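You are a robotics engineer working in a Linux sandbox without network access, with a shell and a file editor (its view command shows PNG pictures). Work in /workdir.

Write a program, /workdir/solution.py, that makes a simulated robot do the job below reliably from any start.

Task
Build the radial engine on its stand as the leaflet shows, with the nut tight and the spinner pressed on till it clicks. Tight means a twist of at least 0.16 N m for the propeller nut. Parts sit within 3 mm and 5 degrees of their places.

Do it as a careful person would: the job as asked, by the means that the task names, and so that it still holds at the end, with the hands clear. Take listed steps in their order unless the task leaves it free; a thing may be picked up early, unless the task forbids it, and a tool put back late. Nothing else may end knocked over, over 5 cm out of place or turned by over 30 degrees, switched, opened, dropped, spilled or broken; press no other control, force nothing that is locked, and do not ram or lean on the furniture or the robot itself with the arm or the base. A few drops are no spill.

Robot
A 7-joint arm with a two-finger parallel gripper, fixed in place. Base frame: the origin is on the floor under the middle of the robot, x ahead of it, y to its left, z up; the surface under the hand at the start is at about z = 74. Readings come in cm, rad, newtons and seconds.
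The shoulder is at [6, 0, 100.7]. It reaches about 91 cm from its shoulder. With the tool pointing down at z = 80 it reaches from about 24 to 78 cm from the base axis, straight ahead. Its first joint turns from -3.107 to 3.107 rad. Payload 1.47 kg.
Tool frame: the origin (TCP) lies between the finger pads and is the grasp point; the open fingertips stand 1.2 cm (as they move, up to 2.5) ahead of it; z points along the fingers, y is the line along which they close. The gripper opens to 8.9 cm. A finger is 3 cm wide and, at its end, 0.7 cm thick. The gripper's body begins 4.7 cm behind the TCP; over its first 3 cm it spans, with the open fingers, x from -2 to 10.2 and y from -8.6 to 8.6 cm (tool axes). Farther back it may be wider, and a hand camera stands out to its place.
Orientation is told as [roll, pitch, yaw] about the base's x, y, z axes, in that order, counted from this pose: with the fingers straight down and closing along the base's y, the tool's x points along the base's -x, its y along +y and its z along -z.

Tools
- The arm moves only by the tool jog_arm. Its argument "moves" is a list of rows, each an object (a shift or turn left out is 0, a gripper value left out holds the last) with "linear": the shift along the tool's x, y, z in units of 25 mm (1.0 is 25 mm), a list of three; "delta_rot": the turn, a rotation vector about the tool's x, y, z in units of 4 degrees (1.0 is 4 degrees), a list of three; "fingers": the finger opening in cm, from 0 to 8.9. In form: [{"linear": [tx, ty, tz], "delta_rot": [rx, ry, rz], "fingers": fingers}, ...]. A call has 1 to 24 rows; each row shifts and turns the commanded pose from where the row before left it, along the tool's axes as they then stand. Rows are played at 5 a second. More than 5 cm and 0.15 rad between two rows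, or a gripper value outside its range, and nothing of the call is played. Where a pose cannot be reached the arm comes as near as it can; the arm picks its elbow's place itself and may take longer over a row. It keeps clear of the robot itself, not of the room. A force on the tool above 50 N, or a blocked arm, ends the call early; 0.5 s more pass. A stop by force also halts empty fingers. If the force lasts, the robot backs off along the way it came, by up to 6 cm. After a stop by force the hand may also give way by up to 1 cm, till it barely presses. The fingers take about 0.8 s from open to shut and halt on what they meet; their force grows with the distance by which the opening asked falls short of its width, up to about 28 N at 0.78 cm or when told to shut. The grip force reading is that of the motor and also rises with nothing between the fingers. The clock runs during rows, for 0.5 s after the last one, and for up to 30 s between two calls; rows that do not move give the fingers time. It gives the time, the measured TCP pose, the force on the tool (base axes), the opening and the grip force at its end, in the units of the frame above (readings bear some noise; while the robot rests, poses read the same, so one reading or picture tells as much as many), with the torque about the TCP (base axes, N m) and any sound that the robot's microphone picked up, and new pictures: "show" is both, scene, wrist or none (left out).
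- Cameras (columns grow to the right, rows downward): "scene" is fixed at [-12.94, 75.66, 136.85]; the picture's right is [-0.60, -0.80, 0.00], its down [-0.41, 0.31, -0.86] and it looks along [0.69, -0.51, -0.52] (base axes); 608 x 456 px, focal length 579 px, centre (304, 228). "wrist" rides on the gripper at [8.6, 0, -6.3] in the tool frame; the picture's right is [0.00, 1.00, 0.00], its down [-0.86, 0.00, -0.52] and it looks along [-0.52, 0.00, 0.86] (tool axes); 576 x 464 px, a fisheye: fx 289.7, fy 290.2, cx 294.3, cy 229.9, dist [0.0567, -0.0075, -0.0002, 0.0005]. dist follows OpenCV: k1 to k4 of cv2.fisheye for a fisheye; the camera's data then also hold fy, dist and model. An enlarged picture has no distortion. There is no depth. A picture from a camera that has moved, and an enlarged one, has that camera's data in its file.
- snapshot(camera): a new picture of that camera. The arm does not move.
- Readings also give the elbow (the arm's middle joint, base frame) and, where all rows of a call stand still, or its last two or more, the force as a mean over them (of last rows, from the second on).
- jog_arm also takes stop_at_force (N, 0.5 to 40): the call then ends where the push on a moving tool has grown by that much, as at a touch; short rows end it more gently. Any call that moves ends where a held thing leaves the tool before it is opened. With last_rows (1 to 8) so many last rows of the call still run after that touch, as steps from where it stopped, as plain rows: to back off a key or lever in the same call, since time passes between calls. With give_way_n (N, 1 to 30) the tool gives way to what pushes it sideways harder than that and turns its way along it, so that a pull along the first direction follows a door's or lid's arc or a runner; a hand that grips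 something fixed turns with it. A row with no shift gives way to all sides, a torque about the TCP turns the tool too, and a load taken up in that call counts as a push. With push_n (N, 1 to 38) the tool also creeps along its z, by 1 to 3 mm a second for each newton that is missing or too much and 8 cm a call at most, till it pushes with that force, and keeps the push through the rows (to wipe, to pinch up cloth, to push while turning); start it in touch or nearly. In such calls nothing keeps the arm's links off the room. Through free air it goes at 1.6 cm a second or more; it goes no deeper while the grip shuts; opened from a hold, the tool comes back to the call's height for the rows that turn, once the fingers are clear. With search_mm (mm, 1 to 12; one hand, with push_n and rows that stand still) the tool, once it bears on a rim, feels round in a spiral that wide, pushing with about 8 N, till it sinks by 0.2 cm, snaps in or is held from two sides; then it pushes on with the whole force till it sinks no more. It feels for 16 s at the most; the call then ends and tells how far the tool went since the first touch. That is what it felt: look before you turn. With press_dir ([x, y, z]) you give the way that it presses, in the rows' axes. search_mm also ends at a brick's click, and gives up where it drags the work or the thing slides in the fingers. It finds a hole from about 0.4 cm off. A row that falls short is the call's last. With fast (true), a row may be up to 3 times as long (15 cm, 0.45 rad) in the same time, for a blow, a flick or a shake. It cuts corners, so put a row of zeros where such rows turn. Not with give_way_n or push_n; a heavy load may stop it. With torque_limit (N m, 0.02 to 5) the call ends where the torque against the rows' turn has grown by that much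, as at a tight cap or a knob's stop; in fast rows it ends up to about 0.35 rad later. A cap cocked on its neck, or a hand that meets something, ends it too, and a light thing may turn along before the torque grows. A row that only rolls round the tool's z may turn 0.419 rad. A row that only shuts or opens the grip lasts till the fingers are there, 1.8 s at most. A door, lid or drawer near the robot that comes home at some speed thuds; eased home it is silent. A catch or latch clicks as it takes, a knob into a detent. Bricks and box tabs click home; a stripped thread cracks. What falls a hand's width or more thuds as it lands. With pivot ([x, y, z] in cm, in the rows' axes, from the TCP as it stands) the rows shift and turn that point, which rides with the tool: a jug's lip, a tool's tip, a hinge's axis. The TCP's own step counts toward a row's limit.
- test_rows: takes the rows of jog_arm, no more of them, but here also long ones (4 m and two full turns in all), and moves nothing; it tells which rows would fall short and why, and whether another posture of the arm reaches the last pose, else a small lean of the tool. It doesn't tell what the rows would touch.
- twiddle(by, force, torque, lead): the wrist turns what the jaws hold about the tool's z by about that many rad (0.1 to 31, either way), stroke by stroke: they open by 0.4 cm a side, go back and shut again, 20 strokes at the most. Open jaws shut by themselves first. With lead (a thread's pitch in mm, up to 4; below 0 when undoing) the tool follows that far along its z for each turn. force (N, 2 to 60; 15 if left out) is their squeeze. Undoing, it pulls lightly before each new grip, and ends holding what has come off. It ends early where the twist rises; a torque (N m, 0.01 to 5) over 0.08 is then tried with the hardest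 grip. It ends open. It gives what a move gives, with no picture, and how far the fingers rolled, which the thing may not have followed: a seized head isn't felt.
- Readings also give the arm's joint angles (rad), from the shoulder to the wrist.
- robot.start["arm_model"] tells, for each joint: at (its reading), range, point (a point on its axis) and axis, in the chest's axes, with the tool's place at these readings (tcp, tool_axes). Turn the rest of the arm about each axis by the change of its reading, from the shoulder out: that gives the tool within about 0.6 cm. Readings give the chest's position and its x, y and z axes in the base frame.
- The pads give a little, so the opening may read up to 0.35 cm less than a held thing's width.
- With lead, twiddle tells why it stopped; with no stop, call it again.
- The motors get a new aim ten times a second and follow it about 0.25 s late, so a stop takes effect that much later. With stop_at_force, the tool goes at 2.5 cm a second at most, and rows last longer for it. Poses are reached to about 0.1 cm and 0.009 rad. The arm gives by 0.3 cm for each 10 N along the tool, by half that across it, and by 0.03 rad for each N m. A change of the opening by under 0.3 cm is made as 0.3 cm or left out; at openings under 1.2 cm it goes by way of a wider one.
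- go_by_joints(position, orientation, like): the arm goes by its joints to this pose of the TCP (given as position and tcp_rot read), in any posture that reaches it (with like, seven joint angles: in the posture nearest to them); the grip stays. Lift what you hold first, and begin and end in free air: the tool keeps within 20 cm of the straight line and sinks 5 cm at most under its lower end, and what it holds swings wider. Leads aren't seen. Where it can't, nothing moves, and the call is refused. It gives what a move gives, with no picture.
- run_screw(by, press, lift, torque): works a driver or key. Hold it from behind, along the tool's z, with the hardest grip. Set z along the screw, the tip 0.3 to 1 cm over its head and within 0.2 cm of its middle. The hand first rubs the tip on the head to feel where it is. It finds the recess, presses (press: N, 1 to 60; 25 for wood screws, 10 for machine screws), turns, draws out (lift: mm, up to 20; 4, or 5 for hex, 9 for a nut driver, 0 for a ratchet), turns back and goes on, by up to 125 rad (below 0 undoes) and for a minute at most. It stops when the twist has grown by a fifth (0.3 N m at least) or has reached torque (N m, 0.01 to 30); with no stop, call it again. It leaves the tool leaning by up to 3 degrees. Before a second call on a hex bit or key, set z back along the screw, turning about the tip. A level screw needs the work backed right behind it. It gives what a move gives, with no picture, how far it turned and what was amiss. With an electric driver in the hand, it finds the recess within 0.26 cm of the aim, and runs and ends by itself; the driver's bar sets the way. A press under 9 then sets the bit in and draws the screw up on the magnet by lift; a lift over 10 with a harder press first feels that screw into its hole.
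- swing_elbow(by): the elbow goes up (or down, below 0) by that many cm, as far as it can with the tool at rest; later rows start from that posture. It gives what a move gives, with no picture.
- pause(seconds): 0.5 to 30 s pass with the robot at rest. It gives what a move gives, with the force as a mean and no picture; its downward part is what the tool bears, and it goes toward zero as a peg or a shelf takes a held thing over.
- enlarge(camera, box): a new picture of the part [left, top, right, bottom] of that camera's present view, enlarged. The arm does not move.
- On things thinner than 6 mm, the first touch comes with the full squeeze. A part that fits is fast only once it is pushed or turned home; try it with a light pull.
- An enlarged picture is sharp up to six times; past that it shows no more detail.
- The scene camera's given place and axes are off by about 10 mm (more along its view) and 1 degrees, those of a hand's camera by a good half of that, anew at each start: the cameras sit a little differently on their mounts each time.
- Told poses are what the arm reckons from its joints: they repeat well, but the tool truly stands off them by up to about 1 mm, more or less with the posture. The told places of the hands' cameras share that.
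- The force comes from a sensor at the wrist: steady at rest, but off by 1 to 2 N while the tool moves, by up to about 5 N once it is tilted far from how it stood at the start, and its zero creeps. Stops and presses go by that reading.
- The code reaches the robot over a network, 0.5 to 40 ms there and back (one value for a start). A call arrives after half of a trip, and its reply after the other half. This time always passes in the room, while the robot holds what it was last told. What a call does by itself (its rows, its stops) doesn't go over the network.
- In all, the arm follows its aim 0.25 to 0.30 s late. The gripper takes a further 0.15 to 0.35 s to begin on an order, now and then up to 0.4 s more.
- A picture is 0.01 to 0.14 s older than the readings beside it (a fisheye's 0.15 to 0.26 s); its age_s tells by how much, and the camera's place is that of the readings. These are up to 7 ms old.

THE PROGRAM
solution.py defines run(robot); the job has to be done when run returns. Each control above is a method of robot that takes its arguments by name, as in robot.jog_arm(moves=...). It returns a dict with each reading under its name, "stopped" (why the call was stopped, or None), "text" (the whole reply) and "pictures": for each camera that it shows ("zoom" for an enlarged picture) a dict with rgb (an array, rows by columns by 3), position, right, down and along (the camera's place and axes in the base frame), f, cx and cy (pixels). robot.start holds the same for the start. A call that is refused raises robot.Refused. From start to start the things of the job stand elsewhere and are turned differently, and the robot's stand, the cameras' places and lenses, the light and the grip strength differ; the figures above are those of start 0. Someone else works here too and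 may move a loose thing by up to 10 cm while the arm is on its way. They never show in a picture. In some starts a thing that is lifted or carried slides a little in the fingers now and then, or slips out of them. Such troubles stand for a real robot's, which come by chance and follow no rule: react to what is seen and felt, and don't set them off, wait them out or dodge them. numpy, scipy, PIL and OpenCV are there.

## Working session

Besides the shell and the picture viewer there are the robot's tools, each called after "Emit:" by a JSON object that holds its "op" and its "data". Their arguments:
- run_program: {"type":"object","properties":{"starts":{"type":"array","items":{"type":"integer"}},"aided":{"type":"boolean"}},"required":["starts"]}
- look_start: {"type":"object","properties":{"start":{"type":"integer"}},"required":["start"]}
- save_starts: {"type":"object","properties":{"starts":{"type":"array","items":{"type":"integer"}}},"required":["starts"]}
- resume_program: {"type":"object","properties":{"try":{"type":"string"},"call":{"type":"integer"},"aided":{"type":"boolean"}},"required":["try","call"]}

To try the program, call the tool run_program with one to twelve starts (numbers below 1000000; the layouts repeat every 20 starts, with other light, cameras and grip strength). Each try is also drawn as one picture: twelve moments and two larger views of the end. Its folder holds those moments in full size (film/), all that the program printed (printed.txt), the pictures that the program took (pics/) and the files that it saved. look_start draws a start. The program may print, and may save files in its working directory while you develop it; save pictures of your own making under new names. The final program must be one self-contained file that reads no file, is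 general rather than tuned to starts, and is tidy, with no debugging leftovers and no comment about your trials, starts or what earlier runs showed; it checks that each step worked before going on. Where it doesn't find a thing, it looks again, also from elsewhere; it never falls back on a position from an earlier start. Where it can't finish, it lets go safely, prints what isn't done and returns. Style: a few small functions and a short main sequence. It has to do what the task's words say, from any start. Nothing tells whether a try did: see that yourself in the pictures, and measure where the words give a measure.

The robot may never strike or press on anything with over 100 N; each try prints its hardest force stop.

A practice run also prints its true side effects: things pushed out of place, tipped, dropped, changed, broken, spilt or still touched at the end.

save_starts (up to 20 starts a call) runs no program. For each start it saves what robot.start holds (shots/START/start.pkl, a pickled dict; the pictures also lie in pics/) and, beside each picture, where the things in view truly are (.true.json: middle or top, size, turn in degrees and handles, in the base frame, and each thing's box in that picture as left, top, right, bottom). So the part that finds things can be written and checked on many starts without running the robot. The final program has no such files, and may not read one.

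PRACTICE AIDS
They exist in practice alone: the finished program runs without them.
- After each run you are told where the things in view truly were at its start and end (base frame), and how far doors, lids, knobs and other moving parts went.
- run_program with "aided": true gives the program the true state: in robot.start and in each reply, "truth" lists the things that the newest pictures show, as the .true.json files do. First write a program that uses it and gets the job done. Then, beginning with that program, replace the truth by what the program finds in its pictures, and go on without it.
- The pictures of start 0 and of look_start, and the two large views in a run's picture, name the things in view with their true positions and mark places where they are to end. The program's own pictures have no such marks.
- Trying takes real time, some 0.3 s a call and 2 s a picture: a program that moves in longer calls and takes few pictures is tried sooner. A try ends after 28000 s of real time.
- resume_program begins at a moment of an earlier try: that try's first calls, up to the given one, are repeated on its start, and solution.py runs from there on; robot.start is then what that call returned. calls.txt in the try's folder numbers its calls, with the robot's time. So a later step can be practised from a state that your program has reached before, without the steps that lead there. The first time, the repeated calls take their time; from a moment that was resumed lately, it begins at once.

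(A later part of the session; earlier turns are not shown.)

```bash
cd /workdir; ls; ls src dev runs; cat dev/build.sh; cat src/a_base.py src/b_shapes.py
```

```text
dev
lay.py
lay2.py
mont.py
pics
runs
shots
solution.py
src
start0
v
dev:
ba.py
build.sh
e1.py
e2.py
e3.py
e4.py
e5.py
fitround.py
fitstand.py
geo.py
he0.npy
lib0.py
off.py
rect.py
sol.py
t1.py
t2.py
t3.py
t4.py
xs.npy

runs:
002_start0
003_start0
004_start0
005_start0
006_start0
007_start20
007_start21
007_start22
007_start23
007_start24
007_start25
007_start26
007_start27
007_start28
007_start29

src:
a_base.py
b_shapes.py
c_vision.py
#!/bin/bash
# build.sh [extra files]: joins the sources into solution.py
cd /workdir; cat src/[a-z]_*.py "$@" > solution.py; cat src/[a-z]_*.py > dev/sol.py
"""Builds the radial engine on its stand, in the leaflet's order.

Lengths are in cm, angles in rad, poses are 4 x 4 matrices in the base frame.
Things are found by their colour in a map of the table and measured by fitting
the edges of their models to enlarged pictures of the wrist camera.
"""
from dataclasses import dataclass, field
from itertools import combinations, product

import cv2
import numpy as np
from scipy.optimize import least_squares
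from scipy.spatial import Delaunay, cKDTree
from scipy.spatial.transform import Rotation

PI = np.pi
TABLE = 74.0
inv, norm = np.linalg.inv, np.linalg.norm


class Trouble(Exception):
    """A step did not work."""


# ---------------------------------------------------------------- poses

def frame(place=(0, 0, 0), turn=(0, 0, 0)):
    pose = np.eye(4)
    pose[:3, :3] = Rotation.from_rotvec(turn).as_matrix()
    pose[:3, 3] = place
    return pose


def shift(x=0.0, y=0.0, z=0.0):
    return frame((x, y, z))


def turn(x=0.0, y=0.0, z=0.0):
    return frame(turn=(x, y, z))


def apply(pose, points):
    return np.asarray(points, float) @ pose[:3, :3].T + pose[:3, 3]


def unit(v):
    return v / np.maximum(norm(v, axis=-1, keepdims=True), 1e-9)


def wrap(angle, period=2 * PI):
    return (angle + period / 2) % period - period / 2


def heading(v):
    return np.arctan2(v[1], v[0])


def turn_between(a, b):
    """The rotation vector from pose a to pose b, in a's axes."""
    return Rotation.from_matrix(a[:3, :3].T @ b[:3, :3]).as_rotvec()


def tilt_between(a, b):
    return np.arccos(np.clip(a[:3, 2] @ b[:3, 2], -1, 1))


def distance(a, b):
    return norm(a[:3, 3] - b[:3, 3])


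def between(a, b, step, angle):
    """Poses on the straight way from a to b, without a."""
    way, rotation = b[:3, 3] - a[:3, 3], turn_between(a, b)
    count = int(max(norm(way) / step, norm(rotation) / angle)) + 1
    return [frame(way * s) @ a @ frame(turn=rotation * s) for s in np.arange(1, count + 1) / count]


DOWN = turn(y=PI)


# ---------------------------------------------------------------- models

@dataclass
class Block:
    """A box from corner low to corner high, in the axes of pose."""
    low: tuple
    high: tuple
    colour: tuple = (1, 1, 1)
    pose: np.ndarray = field(default_factory=frame)

    def at(self, pose):
        return Block(self.low, self.high, self.colour, pose @ self.pose)

    def corners(self):
        return apply(self.pose, list(product(*zip(self.low, self.high))))

    def points(self, step):
        axes = [np.linspace(a, b, int((b - a) / step) + 2) for a, b in zip(self.low, self.high)]
        return apply(self.pose, np.stack(np.meshgrid(*axes), -1).reshape(-1, 3))

    def gap(self, points):
        local = apply(inv(self.pose), points)
        return norm(local - np.clip(local, self.low, self.high), axis=1).min()

    def hides(self, points, eye):
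        local, eye = apply(inv(self.pose), points), apply(inv(self.pose), eye)
        ends = [(np.add(corner, inset) - local) / (eye - local + 1e-9)
                for corner, inset in ((self.low, 0.02), (self.high, -0.02))]
        return np.maximum(np.minimum(*ends).max(-1), 0) < np.minimum(np.maximum(*ends).min(-1), 1)


class Turned:
    """A body of revolution about z, from its outline (radius, height), counter-clockwise."""
    GRID = 0.01

    def __init__(self, outline, colour):
        self.outline, self.colour = np.array(outline, float), colour
        cells = np.round(self.outline / self.GRID).astype(np.int32) + [0, 3]
        section = np.zeros(cells.max(0)[::-1] + 5, np.uint8)
        self.section = cv2.erode(cv2.fillPoly(section, [cells], 1), np.ones((5, 5), np.uint8)) > 0
        self.sides = np.roll(self.outline, -1, 0) - self.outline
        self.normals = unit(self.sides[:, ::-1] * [1, -1])

    @staticmethod
    def circle(radius, z, step):
        angle = np.linspace(0, 2 * PI, int(2 * PI * radius / step) + 8, endpoint=False)
        return np.c_[radius * np.cos(angle), radius * np.sin(angle), np.full(len(angle), z)]

    def points(self, step):
        return np.vstack([self.circle(*(corner + side * s), step)
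                          for corner, side in zip(self.outline, self.sides)
                          for s in np.arange(0, 1, step / norm(side))])

    def edges(self, eye, step):
        """Creases and silhouettes seen from eye, as (points, directions)."""
        for (r, z), side, normal, before in zip(self.outline, self.sides, self.normals,
                                                np.roll(self.normals, 1, 0)):
            if r == 0:
                continue
            ring = self.circle(r, z, step * max(1, r / 3))
            sight = np.c_[ring[:, :2] @ eye[:2] / r - r, eye[2] - ring[:, 2]]
            ring = ring[((sight @ normal) * (sight @ before) < 0) | (normal @ before < 0.87)]
            yield ring, np.cross([0, 0, 1], ring) / r
            if abs(side[1]) > 0.35:
                cosine = (r + side[0] / side[1] * (eye[2] - z)) / max(norm(eye[:2]), 1e-6)
                for sign in (1, -1) if abs(cosine) < 1 else ():
                    ends = [(r, 0, z), (r + side[0], 0, z + side[1])]
                    yield line(*apply(turn(z=heading(eye) + sign * np.arccos(cosine)), ends), step)

    def hides(self, points, eye):
        depth = np.r_[0.06, np.arange(0.12, 2 * self.outline.max(), 0.12)]
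        ray = (points[:, None] + unit(eye - points)[:, None] * depth[:, None]) / self.GRID
        rows = np.clip(ray[..., 2] + 3.5, 0, self.section.shape[0] - 1).astype(int)
        columns = np.clip(np.hypot(ray[..., 0], ray[..., 1]) + 0.5, 0, self.section.shape[1] - 1).astype(int)
        return self.section[rows, columns].any(1)


def line(a, b, step):
    way = np.subtract(b, a)
    count = max(1, int(norm(way) / step))
    return a + way * ((np.arange(count) + 0.5) / count)[:, None], np.tile(unit(way), (count, 1))


def chain(*points):
    return list(zip(points, points[1:]))


def mirrored(lines):
    return np.vstack([lines, np.multiply(lines, [1, -1, 1])])


class Shape:
    """Solids, and the straight edges that show on them. z = 0 is the underside."""

    def __init__(self, solids, lines=(), step=0.15):
        self.solids, self.step = solids, step
        self.lines = [line(a, b, step) for a, b in lines]
        skins = [solid.points(0.12) for solid in solids]
        self.skin = np.vstack(skins)
        self.colours = np.vstack([np.tile(s.colour, (len(p), 1)) for s, p in zip(solids, skins)])
        self.cloud = self.skin[np.unique(np.round(self.skin / 0.5), axis=0, return_index=True)[1]]
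        self.box = Block(self.skin.min(0), self.skin.max(0))
        self.middle = (self.box.low + self.box.high) / 2

    def edges(self, pose, eye, screens=()):
        """Points and directions, in the shape's axes, of the edges that eye sees."""
        local = apply(inv(pose), eye)
        found = self.lines + [e for s in self.solids if isinstance(s, Turned) for e in s.edges(local, self.step)]
        points, directions = (np.vstack(part) for part in zip(*found))
        for solid in self.solids:
            seen = ~solid.hides(points, local)
            points, directions = points[seen], directions[seen]
        for screen in screens:
            seen = ~screen.hides(apply(pose, points), eye)
            points, directions = points[seen], directions[seen]
        return points, directions


# Colours are relative to the table top.
BLACK, GREY, STEEL, SILVER = (0.22, 0.22, 0.23), (0.52, 0.54, 0.58), (0.62, 0.63, 0.67), (0.85, 0.85, 0.85)
RED, ORANGE, BRASS, YELLOW = (0.85, 0.22, 0.22), (1.08, 0.54, 0.22), (0.82, 0.62, 0.2), (1.05, 0.92, 0.3)
COPPER, WOOD, BLUE = (0.68, 0.4, 0.27), (0.8, 0.5, 0.27), (0.32, 0.46, 0.7)

SLOT_ANGLE, SLOT_RADIUS = 2 * PI / 7, 5.77
FLOOR, POST_TOP, SHAFT_TOP = 3.6, 6.0, 14.3


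def bored(outline, colour):
    """The solids of a part that slides on the shaft; its bore looks dark from above."""
    top = outline[-1][1]
    return [Turned([(0.44, 0), *outline, (0.54, top), (0.44, top - 0.1)], colour),
            Block((-0.35, -0.35, 0), (0.35, 0.35, 0.01), BLACK)]


def stand_shape():
    outer, inner, slot, slope = 3.3, 2.92, 0.63, np.tan(PI / 7)
    rim = POST_TOP - 0.1
    solids = [Turned([(0, 0), (6.4, 0), (6.4, 1.6), (4.9, 1.6), (4.9, 1.8), (4.7, 2.0), (0, 2.0)], STEEL),
              Turned([(0, FLOOR), (0.4, FLOOR), (0.4, SHAFT_TOP - 0.2), (0.3, SHAFT_TOP), (0, SHAFT_TOP)], STEEL)]
    blocks = [Block((0, -outer * slope, 3.3), (outer, outer * slope, FLOOR), GREY),
              Block((inner, slot, 3.3), (outer, outer * slope, rim), GREY),
              Block((inner, -outer * slope, 3.3), (outer, -slot, rim), GREY)]
    side = mirrored(
        chain((outer, 0, 3.3), (outer, outer * slope, 3.3))
        + chain((outer, 0, FLOOR), (outer, slot, FLOOR), (outer, slot, rim), (outer, outer * slope, rim))
        + chain((inner, inner * slope, FLOOR), (inner, slot, FLOOR), (inner, slot, rim), (inner, inner * slope, rim))
        + chain((3.22, 3.22 * slope, POST_TOP), (3.22, 0.72, POST_TOP), (3.0, 0.72, POST_TOP),
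                (3.0, 3.0 * slope, POST_TOP)))
    turns = [turn(z=k * SLOT_ANGLE) for k in range(7)]
    return Shape(solids + [block.at(t) for t in turns for block in blocks],
                 np.vstack([apply(t, side) for t in turns]), step=0.3)


def cylinder_shape():
    """Lies along x, from the T-shaped foot to the red rocker covers."""
    solids = [Block((-3.2, -1, 0), (-2.9, 1, 2.4), BLACK), Block((-2.9, -0.6, 0), (-2.44, 0.6, 2.4), BLACK),
              Block((-2.44, -1.2, 0), (-2.14, 1.2, 2.4), BLACK), Block((-2.14, -1.1, 0.7), (0.92, 1.1, 1.7), BLACK),
              Block((-2.14, -0.7, 0.2), (0.92, 0.7, 2.15), BLACK), Block((0.92, -1.25, 0), (2.53, 1.25, 2.4), GREY),
              Block((2.53, 0.2, 0.25), (3.2, 1.12, 2.15), RED), Block((2.53, -1.12, 0.25), (3.2, -0.2, 2.15), RED)]
    foot = [(-3.2, 0), (-3.2, 1), (-2.9, 1), (-2.9, 0.6), (-2.44, 0.6), (-2.44, 1.2), (-2.14, 1.2), (-2.14, 0)]
    head = [(0.92, 0), (0.92, 1.25), (2.53, 1.25), (2.53, 0)]
    lines = [((-2.1, 0.41 + side, 2.3), (0.9, 0.8 + side, 2.3)) for side in (0.105, -0.105)]
    for plan in (foot, head):
        lines += [edge for z in (0, 2.4) for edge in chain(*[(x, y, z) for x, y in plan])]
        lines += [((x, y, 0.2), (x, y, 2.4)) for x, y in plan if y > 0.9]
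    lines += [edge for z in (0.3, 2.1)
              for edge in chain((2.6, 0.2, z), (3.15, 0.2, z), (3.15, 1.12, z), (2.6, 1.12, z))]
    lines += [((3.15, y, 0.4), (3.15, y, 2.0)) for y in (0.2, 1.12)]
    return Shape(solids, mirrored(lines))


def propeller_shape():
    plan = [(1.3, 0.7), (3.5, 0.95), (5.5, 1.25), (7.5, 1.35), (9.5, 1.2), (12, 0.8), (13.5, 0.4)]
    blade = [Block((x0, -(y0 + y1) / 2, 0.55), (x1, (y0 + y1) / 2, 0.75), YELLOW if x0 == 12 else WOOD)
             for (x0, y0), (x1, y1) in chain(*plan)]
    lines = mirrored(chain(*[(x, y, 0.8) for x, y in plan[3:]]))
    return Shape(bored([(1.3, 0), (1.3, 1.3)], WOOD) + blade + [block.at(turn(z=PI)) for block in blade],
                 np.vstack([lines, apply(turn(z=PI), lines)]))


@dataclass(eq=False)
class Kind:
    """A kind of part: where it sits over the table, and how it is gripped."""
    name: str
    shape: Shape
    seat: float
    width: float
    tips: float
    grips: list = field(default_factory=lambda: [turn(z=k * PI / 12) for k in range(24)])
    period: float = 0.0


STAND = stand_shape()
LEAFLET = Block((-0.3, -21, 0), (0, 21, 29.7))
LEAFLET_LEAN = 0.5
TUBE = [(5.5 + 0.7 * np.cos(a), 0.7 + 0.7 * np.sin(a)) for a in np.arange(24) * PI / 12]

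EXHAUST = Kind("exhaust ring", Shape([Turned(TUBE, COPPER)]), 1.6, 1.4, 0.15,
               [turn(z=k * PI / 12) @ shift(y=5.5) @ turn(z=side) for k in range(24) for side in (0, PI)])
GEAR = Kind("cam gear", Shape(bored([(1.65, 0), (1.65, 1.15), (0.85, 1.15), (0.85, 3.4)], BRASS)), FLOOR, 1.7, 2.0)
CYLINDER = Kind("cylinder", cylinder_shape(), FLOOR, 2.5, 0.4, [shift(x=1.3)], 2 * PI)
NOSE = Kind("nose case", Shape(bored([(3.6, 0), (3.6, 0.45), (2, 0.8), (2, 2.1), (1.25, 3)], BLUE)),
            POST_TOP, 4.0, 1.1)
IGNITION = Kind("ignition ring", Shape([Turned([(2.05, 0), (2.8, 0), (2.8, 1), (2.2, 1), (2.05, 0.85)], ORANGE)]),
                6.8, 5.6, 0.2)
DRIVE = Kind("drive washer", Shape(bored([(1.34, 0), (1.34, 1)], SILVER)), 9.0, 2.7, 0.2)
PROPELLER = Kind("propeller", propeller_shape(), 10.0, 2.6, 0.2, [turn(), turn(z=PI)], PI)
PRESSURE = Kind("pressure washer", Shape(bored([(1.1, 0), (1.1, 0.8)], BLACK)), 11.3, 2.2, 0.2)
NUT = Kind("propeller nut", Shape(bored([(1.34, 0), (1.34, 1.1)], BRASS)), 12.1, 2.7, 0.25)
SPINNER = Kind("spinner", Shape([Turned([(0, 0), (1.4, 0), (1.4, 1), (1.17, 1.77), (0.72, 2.47), (0.2, 2.9),
                                         (0, 2.9)], RED)]), 13.2, 2.8, 0.25)
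ORDER = [EXHAUST, GEAR] + [CYLINDER] * 7 + [NOSE, IGNITION, DRIVE, PROPELLER, PRESSURE, NUT, SPINNER]
```

```bash
cd /workdir; cat src/c_vision.py; cat dev/off.py dev/lib0.py
```

```text
# ---------------------------------------------------------------- pictures

class View:
    """A picture and its camera. mount corrects the told place of the camera."""

    def __init__(self, picture, mount=np.eye(4)):
        self.picture, self.rgb = picture, picture["rgb"]
        axes = Rotation.from_matrix(np.transpose([picture[k] for k in ("right", "down", "along")]))
        self.told = frame(picture["position"], axes.as_rotvec())
        self.pose = self.told @ mount
        self.focal = np.array([picture["f"], picture.get("fy", picture["f"])])
        self.centre = np.array([picture["cx"], picture["cy"]]) - 0.5
        self.fisheye = picture.get("model") == "fisheye"
        self.log = cv2.GaussianBlur(np.log(self.rgb.astype(np.float32) + 25), (0, 0), 0.8)

    @property
    def eye(self):
        return self.pose[:3, 3]

    def project(self, points, pose=None):
        local = apply(inv(self.pose if pose is None else pose), points)
        if not self.fisheye:
            return local[..., :2] / np.maximum(local[..., 2:], 1e-3) * self.focal + self.centre
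        angle = np.arctan2(norm(local[..., :2], axis=-1, keepdims=True), local[..., 2:])
        bent = angle * np.polyval([*self.picture["dist"][::-1], 1], angle ** 2)
        return unit(local[..., :2]) * bent * self.focal + self.centre

    def rays(self, pixels):
        flat = (np.asarray(pixels, float) - self.centre) / self.focal
        if self.fisheye:
            flat = cv2.fisheye.undistortPoints(flat[None], np.eye(3), np.asarray(self.picture["dist"]))[0]
        return unit(np.c_[flat, np.ones(len(flat))]) @ self.pose[:3, :3].T

    def shows(self, pixels, border=3):
        height, width = self.rgb.shape[:2]
        return ((pixels > border) & (pixels < [width - border, height - border])).all(-1)

    def scale(self, point):
        """Pixels per cm at point."""
        return self.focal[0] / apply(inv(self.pose), point)[2]

    def outline(self, points, directions):
        """Pixels and unit normals of edge points."""
        pixels = self.project(points)
        return pixels, unit(self.project(points + 0.01 * directions) - pixels)[:, ::-1] * [-1, 1]

    def nearest_edges(self, pixels, normals, reach):
        """How far along each normal the picture has an edge, and how clear it is (0 to 1)."""
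        steps = np.arange(-int(2 * reach) - 3, int(2 * reach) + 4)
        sideways = normals[:, None, ::-1] * [1, -1] * np.array([-2, 0, 2])[:, None]
        grid = pixels[:, None, None] + normals[:, None, None] * steps[:, None, None] + sideways[:, None]
        profile = sample(self.log, grid.reshape(len(pixels), -1, 2)).reshape(len(pixels), -1, 3, 3).mean(2)
        slope = norm(profile[:, 2:] - profile[:, :-2], axis=2)
        left, middle, right, steps = slope[:, :-2], slope[:, 1:-1], slope[:, 2:], steps[2:-2]
        peak = (middle >= left) & (middle > right)
        best = (peak * middle / (middle + 0.12) * np.exp(-0.5 * (steps / reach) ** 2)).argmax(1)
        left, middle, right, peak = (a[np.arange(len(best)), best] for a in (left, middle, right, peak))
        fraction = np.clip(0.5 * (left - right) / np.minimum(left - 2 * middle + right, -1e-6), -0.5, 0.5)
        return steps[best] + fraction, peak * middle ** 2 / (middle ** 2 + 0.06 ** 2)


def sample(image, pixels):
    pixels = pixels.astype(np.float32)
    return cv2.remap(image, pixels[..., 0], pixels[..., 1], cv2.INTER_LINEAR, borderMode=cv2.BORDER_REPLICATE)


def moved(pose, change, axes, centre):
    """pose, shifted and turned about centre (in its own axes) by six numbers in the given axes."""
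    pivot = frame(apply(pose, centre))
    return pivot @ frame(axes @ change[:3], axes @ change[3:]) @ inv(pivot) @ pose


def refine(view, shape, guess, spread, axes=np.eye(3), screens=(), reach=0.2):
    """Fits a shape's edges to a picture, starting within about reach of the truth.

    spread says how far the pose may differ from the guess, along and about the axes.
    Returns the pose and the share of the edges that were found (0 to 1).
    """
    change, quality = np.zeros(6), 0.0
    scale = view.scale(apply(guess, shape.middle))
    finest = max(1.2, 0.02 * scale)

    def pose(change):
        return moved(guess, change, axes, shape.middle)

    for count, width in enumerate(np.r_[np.geomspace(max(reach * scale, finest), finest, 9), finest, finest]):
        if count % 4 == 0:
            points, directions = shape.edges(pose(change), view.eye, screens)
            inside = view.shows(view.project(apply(pose(change), points)))
            points, directions = points[inside], directions[inside]
            if len(points) < 20:
                return guess, 0.0
        pixels, normals = view.outline(apply(pose(change), points), directions @ pose(change)[:3, :3].T)
        offsets, clear = view.nearest_edges(pixels, normals, width)
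        slopes = np.array([((view.project(apply(pose(change + d), points)) - pixels) * normals).sum(1) / 1e-4
                           for d in np.eye(6) * 1e-4])
        weights = clear / (1 + (1.5 * offsets / width) ** 2) / width ** 2
        prior = 1 / np.square(np.maximum(spread, 1e-5))
        change += np.linalg.solve(slopes * weights @ slopes.T + np.diag(prior),
                                  slopes * weights @ offsets - prior * change)
        quality = np.mean(clear * np.exp(-0.5 * (offsets / max(1.2, 0.03 * scale)) ** 2))
    return pose(change), quality


def slide(view, shape, guesses, radius, plane=(0, 0, 1), screens=(), keep=3):
    """Slides each guess over the picture by up to radius; returns the best fits, moved within plane."""
    shrink = min(1.0, 14 / view.scale(guesses[0][:3, 3]))
    small = cv2.resize(view.log, None, fx=shrink, fy=shrink, interpolation=cv2.INTER_AREA)
    dx, dy = (cv2.Sobel(small, cv2.CV_32F, *order) / 4 for order in ((1, 0), (0, 1)))
    strength = np.sqrt((dx ** 2 + dy ** 2).sum(2))
    span = int(radius * shrink * view.scale(guesses[0][:3, 3])) + 1
    maps = []
    for angle in np.arange(8) * PI / 8:
        along = norm(dx * np.cos(angle) + dy * np.sin(angle), axis=2)
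        response = ((along / (strength + 1e-6)) ** 4 - 0.25) * strength / (strength + 0.12)
        maps.append(np.pad(cv2.GaussianBlur(response, (0, 0), 0.7), span))
    windows = np.lib.stride_tricks.sliding_window_view(np.array(maps), (2 * span + 1,) * 2, axis=(1, 2))
    fits = []
    for guess in guesses:
        points, directions = shape.edges(guess, view.eye, screens)
        pixels, normals = view.outline(apply(guess, points), directions @ guess[:3, :3].T)
        inside = view.shows(pixels, 1 / shrink + 1)
        if inside.sum() < 20:
            continue
        column, row = ((pixels[inside] + 0.5) * shrink).astype(int).T
        score = windows[np.round(heading(normals[inside].T) * 8 / PI).astype(int) % 8, row, column].mean(0)
        step = (np.array(np.unravel_index(score.argmax(), score.shape))[::-1] - span) / shrink
        middle = apply(guess, shape.middle)
        ray = view.rays([view.project(middle) + step])[0]
        place = view.eye + ray * ((middle - view.eye) @ plane) / (ray @ plane)
        fits.append((score.max(), frame(place - middle) @ guess))
    return [pose for _, pose in sorted(fits, key=lambda fit: -fit[0])[:keep]]


def best_fit(view, shape, guesses, radius, spread, axes=np.eye(3), screens=()):
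    """The best pose near any of the guesses, and its quality. Guesses slide square to the axes' z."""
    starts = slide(view, shape, guesses, radius, axes[:, 2], screens)
    fits = [refine(view, shape, start, spread, axes, screens, reach=0.12) for start in starts]
    return max(fits, key=lambda fit: fit[1], default=(guesses[0], 0.0))


def calibrate(views, stands):
    """The camera's true seat on the hand and the stand's pose that agree with the stand in all views."""
    marks = np.vstack([Turned.circle(3.3, POST_TOP, 3), Turned.circle(5.5, 1.8, 6), [[0, 0, SHAFT_TOP]] * 8])
    seen = [view.project(apply(stand, marks)) for view, stand in zip(views, stands)]

    def stand(x):
        return frame((x[0], x[1], TABLE + x[2]), (0, 0, x[3]))

    def errors(x):
        mount = frame(x[4:7], x[7:])
        misses = [view.project(apply(stand(x), marks), view.told @ mount) - pixels
                  for view, pixels in zip(views, seen)]
        return np.r_[np.ravel(misses) / 3, x[2] / 0.2, x[4:7] / 0.5, x[7:] / 0.01]

    fit = least_squares(errors, np.r_[stands[0][:2, 3], 0, heading(stands[0][:, 0]), np.zeros(6)], loss="soft_l1")
    return frame(fit.x[4:7], fit.x[7:]), stand(fit.x), 3 * np.sqrt(np.mean(fit.fun[:-7] ** 2))


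# ---------------------------------------------------------------- the map of the table

def tones(ratio):
    """Lightness and two hues from colours relative to the table top."""
    mix = np.array([[0.33, 0.34, 0.33], [1.0, -1.0, 0.0], [0.5, 0.5, -1.0]])
    return ((ratio - 1) @ mix.T).astype(np.float32)


class TableMap:
    """The table from above, pieced together from views, without what the screens hide."""
    CELL = 0.2

    def __init__(self, views, centre, half, screens=()):
        steps = np.arange(-half, half, self.CELL)
        self.places = np.stack(np.meshgrid(steps + centre[0], steps + centre[1], TABLE + 1, indexing="ij"), -1)[:, :, 0]
        total, weights = 0, 1e-30
        for view in views:
            pixels = view.project(self.places)
            image = sample(view.rgb, pixels)
            coarse = cv2.resize(image, None, fx=0.25, fy=0.25, interpolation=cv2.INTER_AREA)
            ground = cv2.resize(cv2.medianBlur(coarse, 29), image.shape[:2])
            usable = view.shows(pixels)
            if view.fisheye:
                usable &= (pixels[..., 1] < view.centre[1] + 40) & (norm(pixels - view.centre, axis=-1) < 300)
            for screen in screens:
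                usable &= ~screen.hides(self.places, view.eye)
            slant = norm(self.places[..., :2] - view.eye[:2], axis=-1) / (view.eye[2] - TABLE)
            weight = (usable * np.exp(-6 * slant ** 2))[..., None]
            total, weights = total + weight * tones((image + 8.0) / (ground + 8.0)), weights + weight
        self.tones = (total / weights).astype(np.float32)

    def likeness(self, shape, pose):
        """For each cell, how much it looks like the shape lying there in that pose (up to 1)."""
        points = apply(pose, shape.skin)
        order = np.argsort(points[:, 2])
        cells = np.round(points[order, :2] / self.CELL).astype(int)
        half = np.abs(cells).max() + 6
        template, window = np.zeros((2 * half + 1,) * 2 + (3,), np.float32), np.zeros((2 * half + 1,) * 2, np.float32)
        template[tuple((cells + half).T)], window[tuple((cells + half).T)] = tones(shape.colours[order]), 1
        template = cv2.GaussianBlur(template, (0, 0), 0.8)
        window = cv2.dilate(window, cv2.getStructuringElement(cv2.MORPH_ELLIPSE, (11, 11)))
        common = sum(cv2.filter2D(self.tones[..., k], -1, template[..., k]) for k in range(3))
        return 2 * common / (cv2.filter2D((self.tones ** 2).sum(2), -1, window) + (template ** 2).sum())

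    def find(self, shape, period, count, height=TABLE):
        """The likeliest (likeness, pose) of a shape that looks the same after each period of turn."""
        yaws = np.arange(0, period, 0.7 / shape.box.high[0]) if period else [0.0]
        scores = np.array([self.likeness(shape, turn(z=yaw)) for yaw in yaws])
        best, found = scores.max(0), []
        for _ in range(count):
            cell = np.unravel_index(best.argmax(), best.shape)
            place = self.places[cell]
            found.append((best[cell], shift(place[0], place[1], height) @ turn(z=yaws[scores[:, *cell].argmax()])))
            best[norm(self.places - place, axis=-1) < max(2.0, 0.9 * shape.box.high[0] + 0.5)] = -1
        return found


def raised_points(views):
    """Points well above the table, from features that two views share."""
    sift, matcher, found = cv2.SIFT_create(), cv2.BFMatcher(), [np.zeros((0, 3))]
    features = []
    for view in views:
        grey = cv2.resize(cv2.cvtColor(view.rgb, cv2.COLOR_RGB2GRAY), None, fx=2, fy=2, interpolation=cv2.INTER_CUBIC)
        keys, codes = sift.detectAndCompute(cv2.normalize(grey, None, 0, 255, cv2.NORM_MINMAX), None)
        if len(keys) > 10:
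            features.append((view.eye, view.rays([np.divide(key.pt, 2) - 0.25 for key in keys]), codes))
    for (eye, rays, codes), (eye2, rays2, codes2) in combinations(features, 2):
        pairs = [(a.queryIdx, a.trainIdx) for a, b in matcher.knnMatch(codes, codes2, k=2)
                 if a.distance < 0.75 * b.distance]
        if not pairs:
            continue
        one, two = rays[[a for a, _ in pairs]], rays2[[b for _, b in pairs]]
        cross = np.cross(one, two)
        depth = (np.cross(eye2 - eye, two) * cross).sum(1) / np.maximum((cross ** 2).sum(1), 1e-9)
        points = eye + one * depth[:, None]
        good = (np.abs(unit(cross) @ (eye2 - eye)) < 0.5) & (norm(cross, axis=1) > 0.12) & (depth > 15)
        found.append(points[good & (points[:, 2] > TABLE + 2) & (points[:, 2] < TABLE + 32)])
    return np.vstack(found)


def find_leaflet(views):
    """The leaflet as a block that leans away from the views, or None."""
    points = raised_points(views) - [0, 0, TABLE]
    outward = heading(np.mean([view.eye for view in views], 0))
    best, pose = [], None
    for yaw in outward + np.arange(-1.4, 1.4, 0.01):
        board = turn(z=yaw) @ turn(y=LEAFLET_LEAN)
        local = apply(inv(board), points)
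        near = np.abs(local[:, :1] - local[:, 0]) < 0.5
        if near.any() and near.sum(1).max() > len(best):
            best, pose = local[near[near.sum(1).argmax()]], board
    if len(best) < 30:
        return None
    best = best[np.abs(best[:, 1] - np.median(best[:, 1])) < 30]
    depth, ends = np.median(best[:, 0]), np.sort(best[:, 1])[[2, -3]]
    slack = max(0.0, 40 - np.ptp(ends)) / 2
    pose = shift(z=TABLE) @ pose @ shift(depth, ends.mean(), depth * np.tan(LEAFLET_LEAN))
    return Block(np.subtract(LEAFLET.low, (0, slack, 0)), np.add(LEAFLET.high, (0, slack, 0)), pose=pose)


import json,glob,os,sys,pickle
import numpy as np, cv2
from PIL import Image
sys.path.insert(0,'/workdir/dev')
def load(path):
    d=json.load(open(path[:-4]+'.json'))
    for k in ('position','right','down','along','dist'):
        if k in d: d[k]=np.array(d[k],float)
    d['rgb']=np.array(Image.open(path).convert('RGB')); d['path']=path
    return d
def sheet(ims,cols,out,scale=1.0):
    ims=[cv2.resize(i,None,fx=scale,fy=scale,interpolation=cv2.INTER_AREA if scale<1 else cv2.INTER_CUBIC) for i in ims]
    h=max(i.shape[0] for i in ims); w=max(i.shape[1] for i in ims); rows=(len(ims)+cols-1)//cols
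    M=np.zeros((h*rows,w*cols,3),np.uint8)
    for k,i in enumerate(ims): M[(k//cols)*h:(k//cols)*h+i.shape[0],(k%cols)*w:(k%cols)*w+i.shape[1]]=i
    Image.fromarray(M).save(out)
def dots(im,uv,col=(0,255,0),r=0.6):
    for u in uv:
        if np.all(np.abs(u)<5000): cv2.circle(im,(int(round(u[0]*16)),int(round(u[1]*16))),int(r*16),col,-1,cv2.LINE_AA,4)
    return im
import time, pickle
import numpy as np, cv2
from scipy.spatial.transform import Rotation as Rot
R0=np.diag([-1.,1.,-1.])
def rz(a): return Rot.from_rotvec([0,0,a]).as_matrix()
def rv(v): return Rot.from_rotvec(v).as_matrix()
def lg(R): return Rot.from_matrix(R).as_rotvec()
def down(yaw,pitch=0.,roll=0.): return rz(yaw)@R0@rv([0,pitch,0])@rv([roll,0,0])
def toR(rpy): return Rot.from_euler('xyz',rpy).as_matrix()@R0
def torpy(R): return Rot.from_matrix(R@R0.T).as_euler('xyz')
class Arm:
    def __init__(s,robot):
        s.robot=robot; s.take(robot.start); s.cp=s.p.copy(); s.cR=s.R.copy(); s.log=[]
    def take(s,r):
        s.r=r
        if 'position' in r:
            s.p=np.array(r['position']); s.R=toR(r['tcp_rot']); s.q=np.array(r['joint angles']); s.F=np.array(r['force']); s.M=np.array(r['moment']); s.w=r['grip_width']
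        return r
    def rows(s,p,R,step=4.5,turn=0.14,p0=None,R0_=None):
        p0=s.cp if p0 is None else p0; Ra=s.cR if R0_ is None else R0_
        w=lg(Ra.T@R); d=np.array(p)-p0
        n=max(1,int(np.ceil(max(np.linalg.norm(d)/step,np.linalg.norm(w)/turn))))
        out=[]
        for i in range(n):
            Ri=Ra@rv(w*i/n)
            out.append(dict(linear=list(map(float,Ri.T@d/n/2.5)),delta_rot=list(map(float,np.degrees(w)/n/4))))
        return out
    def move(s,p,R=None,fingers=None,step=4.5,turn=0.14,still=0,**kw):
        R=s.cR if R is None else R
        rows=s.rows(p,R,step,turn)+[{'linear':[0,0,0]}]*still
        if fingers is not None: rows[0]=dict(rows[0],fingers=fingers)
        for i in range(0,len(rows),24):
            r=s.take(s.robot.jog_arm(moves=rows[i:i+24],**kw))
            if r['stopped']: break
        s.cp=np.array(p,float); s.cR=R
        if r['stopped']: s.cp=s.p.copy(); s.cR=s.R.copy()
        return r
    def grip(s,w,still=0):
        return s.take(s.robot.jog_arm(moves=[{'fingers':w}]+[{'linear':[0,0,0]}]*still))
    def joints(s,p,R,like=None):
        kw={} if like is None else dict(like=list(map(float,like)))
        r=s.take(s.robot.go_by_joints(position=list(map(float,p)),orientation=list(map(float,torpy(R))),**kw))
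        s.cp=np.array(p,float); s.cR=R
        return r
    def show(s,tag=''):
        print(tag,'t',s.r.get('clock'),'p',s.p,'err',(s.p-s.cp).round(2),'rerr',lg(s.R@s.cR.T).round(4),'q',s.q,'F',s.F,'M',s.M,'w',s.w,s.r.get('finger_force'),'stop',s.r['stopped'])
def project(pic,P):
    P=np.atleast_2d(P)-pic['position']; c=P@np.array([pic['right'],pic['down'],pic['along']]).T
    if pic.get('model')=='fisheye':
        r=np.hypot(c[:,0],c[:,1]); th=np.arctan2(r,c[:,2]); k=pic['dist']
        d=th*(1+k[0]*th**2+k[1]*th**4+k[2]*th**6+k[3]*th**8)/np.maximum(r,1e-9)
        return np.c_[pic['cx']+pic['f']*d*c[:,0],pic['cy']+pic['fy']*d*c[:,1]]
    return np.c_[pic['cx']+pic['f']*c[:,0]/c[:,2],pic['cy']+pic.get('fy',pic['f'])*c[:,1]/c[:,2]]
def rays(pic,uv):
    uv=np.atleast_2d(uv).astype(float)
    x=(uv[:,0]-pic['cx'])/pic['f']; y=(uv[:,1]-pic['cy'])/pic.get('fy',pic['f'])
    if pic.get('model')=='fisheye':
        d=np.hypot(x,y); th=d.copy(); k=pic['dist']
        for _ in range(8): th=d/(1+k[0]*th**2+k[1]*th**4+k[2]*th**6+k[3]*th**8)
        s=np.sin(th)/np.maximum(d,1e-9); c=np.c_[x*s,y*s,np.cos(th)]
    else: c=np.c_[x,y,np.ones_like(x)]
    return c@np.array([pic['right'],pic['down'],pic['along']])
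def onplane(pic,uv,z):
    d=rays(pic,uv); return pic['position']+d*((z-pic['position'][2])/d[:,2])[:,None]
def zoom(arm,wpic,P,rad,cam='wrist'):
    P=np.array(P,float); u=project(wpic,P)[0]; h=wpic['f']*rad/np.linalg.norm(P-wpic['position'])
    H,W=wpic['rgb'].shape[:2]; w=h*W/H
    box=[max(0,u[0]-w),max(0,u[1]-h),min(W,u[0]+w),min(H,u[1]+h)]
    r=arm.robot.enlarge(camera=cam,box=[float(b) for b in box]); 
    return r['pictures']['zoom']
```

View /workdir/start0/pics/000_scene.png

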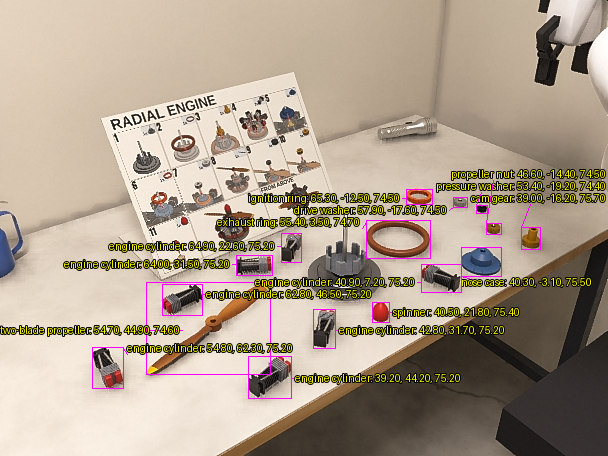

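View /workdir/start0/pics/000_wrist.png

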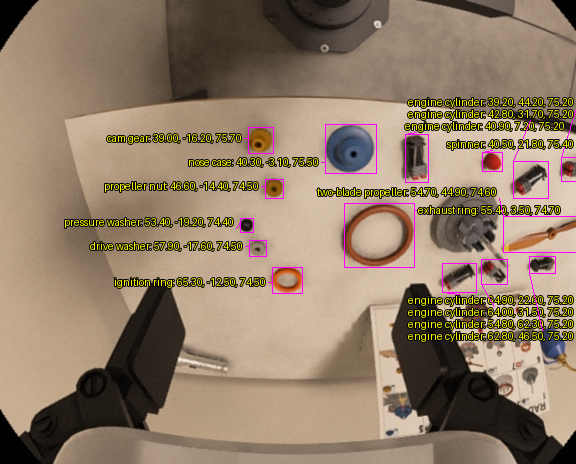

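```bash
cd /workdir; cat dev/e5.py dev/t4.py; ls runs/007_start20 runs/007_start20/pics runs/004_start0/pics runs/005_start0/pics shots/0 shots/0/pics; cat lay2.py
```

```text
CAM=np.array([8.6,0,-6.3])
def run(robot):
    np.set_printoptions(suppress=True,linewidth=200)
    a=Arm(robot); T=robot.start['truth']; pickle.dump(T,open('truth.pkl','wb'))
    P=np.array([t['centre'] for t in T]); az=np.arctan2(P[:,1],P[:,0]-6); a0=(az.min()+az.max())/2
    azs=a0+np.array([-2,-1,0,1,2])*0.36
    now=np.arctan2(a.p[1],a.p[0]-6)
    if now>a0: azs=azs[::-1]
    sg=-1 if a.q[6]>0 else 1
    y0=0. if sg<0 else 2*np.pi
    a.move([a.p[0],a.p[1],106],down(y0+(now+np.pi+sg*np.pi/2-y0)/2))
    for z in azs:
        R=down(z+np.pi+sg*np.pi/2,0.25)
        c=np.array([6+54*np.cos(z),54*np.sin(z),113])
        a.move(c-R@CAM,R,still=3,show='wrist')
        if np.abs(a.p-a.cp).max()>0.3 or np.abs(a.R-a.cR).max()>0.03: a.show()
from off import *
import time
t=time.time()
from sol import *
print('import',time.time()-t)
np.set_printoptions(suppress=True,linewidth=200,precision=2)
NAMES={'cylinder':'engine cylinder','propeller':'two-blade propeller'}
for s in range(20,30):
    d=f'/workdir/runs/007_start{s}/'; V=[View(load(p)) for p in sorted(glob.glob(d+'pics/*wrist.png'))[1:]]
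    T=pickle.load(open(d+'truth.pkl','rb')); t=time.time()
    P=raised_points(V); L=find_leaflet(V)
    loc=apply(inv(L.pose),P); k=(abs(loc[:,0])<1.5)&(abs(loc[:,1])<23); A=np.c_[loc[k,1:],np.ones(k.sum())]
    c=least_squares(lambda c:A@c-loc[k,0],np.zeros(3),loss='cauchy',f_scale=.3).x
    print(s,len(P),k.sum(),'plane',c,'half',L.high[1].round(1),'z',loc[k,2].min().round(1),loc[k,2].max().round(1),L.pose[:3,3],np.degrees(heading(L.pose[:,0])).round(1),round(time.time()-t,1))
runs/004_start0/pics:
000_scene.json
000_scene.png
000_wrist.json
000_wrist.png
007_wrist.json
007_wrist.png
008_zoom.json
008_zoom.png
013_wrist.json
013_wrist.png
014_zoom.json
014_zoom.png
019_wrist.json
019_wrist.png
020_zoom.json
020_zoom.png
025_wrist.json
025_wrist.png
026_zoom.json
026_zoom.png
030_wrist.json
030_wrist.png
031_zoom.json
031_zoom.png
036_wrist.json
036_wrist.png
037_zoom.json
037_zoom.png
042_wrist.json
042_wrist.png
043_zoom.json
043_zoom.png
048_wrist.json
048_wrist.png
049_zoom.json
049_zoom.png
054_wrist.json
054_wrist.png
055_zoom.json
055_zoom.png
060_wrist.json
060_wrist.png
061_zoom.json
061_zoom.png
066_wrist.json
066_wrist.png
067_zoom.json
067_zoom.png
071_wrist.json
071_wrist.png
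072_zoom.json
072_zoom.png
077_wrist.json
077_wrist.png
078_zoom.json
078_zoom.png
083_wrist.json
083_wrist.png
084_zoom.json
084_zoom.png
090_wrist.json
090_wrist.png
091_zoom.json
091_zoom.png
096_wrist.json
096_wrist.png
097_zoom.json
097_zoom.png
104_wrist.json
104_wrist.png
105_zoom.json
105_zoom.png
110_wrist.json
110_wrist.png
111_zoom.json
111_zoom.png
116_wrist.json
116_wrist.png
117_zoom.json
117_zoom.png
122_wrist.json
122_wrist.png
123_zoom.json
123_zoom.png
128_wrist.json
128_wrist.png
129_zoom.json
129_zoom.png
133_wrist.json
133_wrist.png
134_zoom.json
134_zoom.png

runs/005_start0/pics:
000_scene.json
000_scene.png
000_wrist.json
000_wrist.png
025_wrist.json
025_wrist.png
026_zoom.json
026_zoom.png
031_wrist.json
031_wrist.png
032_zoom.json
032_zoom.png
036_wrist.json
036_wrist.png
037_zoom.json
037_zoom.png
042_wrist.json
042_wrist.png
043_zoom.json
043_zoom.png
048_wrist.json
048_wrist.png
049_zoom.json
049_zoom.png
054_wrist.json
054_wrist.png
055_zoom.json
055_zoom.png
059_wrist.json
059_wrist.png
060_zoom.json
060_zoom.png
065_wrist.json
065_wrist.png
066_zoom.json
066_zoom.png
071_wrist.json
071_wrist.png
072_zoom.json
072_zoom.png
077_wrist.json
077_wrist.png
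078_zoom.json
078_zoom.png
082_wrist.json
082_wrist.png
083_zoom.json
083_zoom.png
088_wrist.json
088_wrist.png
089_zoom.json
089_zoom.png
094_wrist.json
094_wrist.png
095_zoom.json
095_zoom.png
100_wrist.json
100_wrist.png
101_zoom.json
101_zoom.png

runs/007_start20:
calls.txt
film
film.png
pics
printed.txt
solution.py
truth.pkl

runs/007_start20/pics:
000_scene.json
000_scene.png
000_wrist.json
000_wrist.png
002_wrist.json
002_wrist.png
003_wrist.json
003_wrist.png
005_wrist.json
005_wrist.png
006_wrist.json
006_wrist.png
007_wrist.json
007_wrist.png

shots/0:
pics
start.pkl

shots/0/pics:
000_scene.json
000_scene.png
000_scene.true.json
000_wrist.json
000_wrist.png
000_wrist.true.json
import json,pickle,numpy as np
for s in range(20):
    t=json.load(open(f'shots/{s}/pics/000_scene.true.json'))['things']
    out=[]
    for a in t:
        x,y,_=a['centre']; r=np.hypot(x-6,y); az=np.degrees(np.arctan2(y,x-6))
        if r>69 or r<33: out.append(f"{a['name'][:10]} r={r:.1f} az={az:.0f} rel={(a['yaw']-az+180)%360-180:.0f}")
    print(s,'; '.join(out))
st=pickle.load(open('shots/4/start.pkl','rb')); print(st['arm_model'])
```

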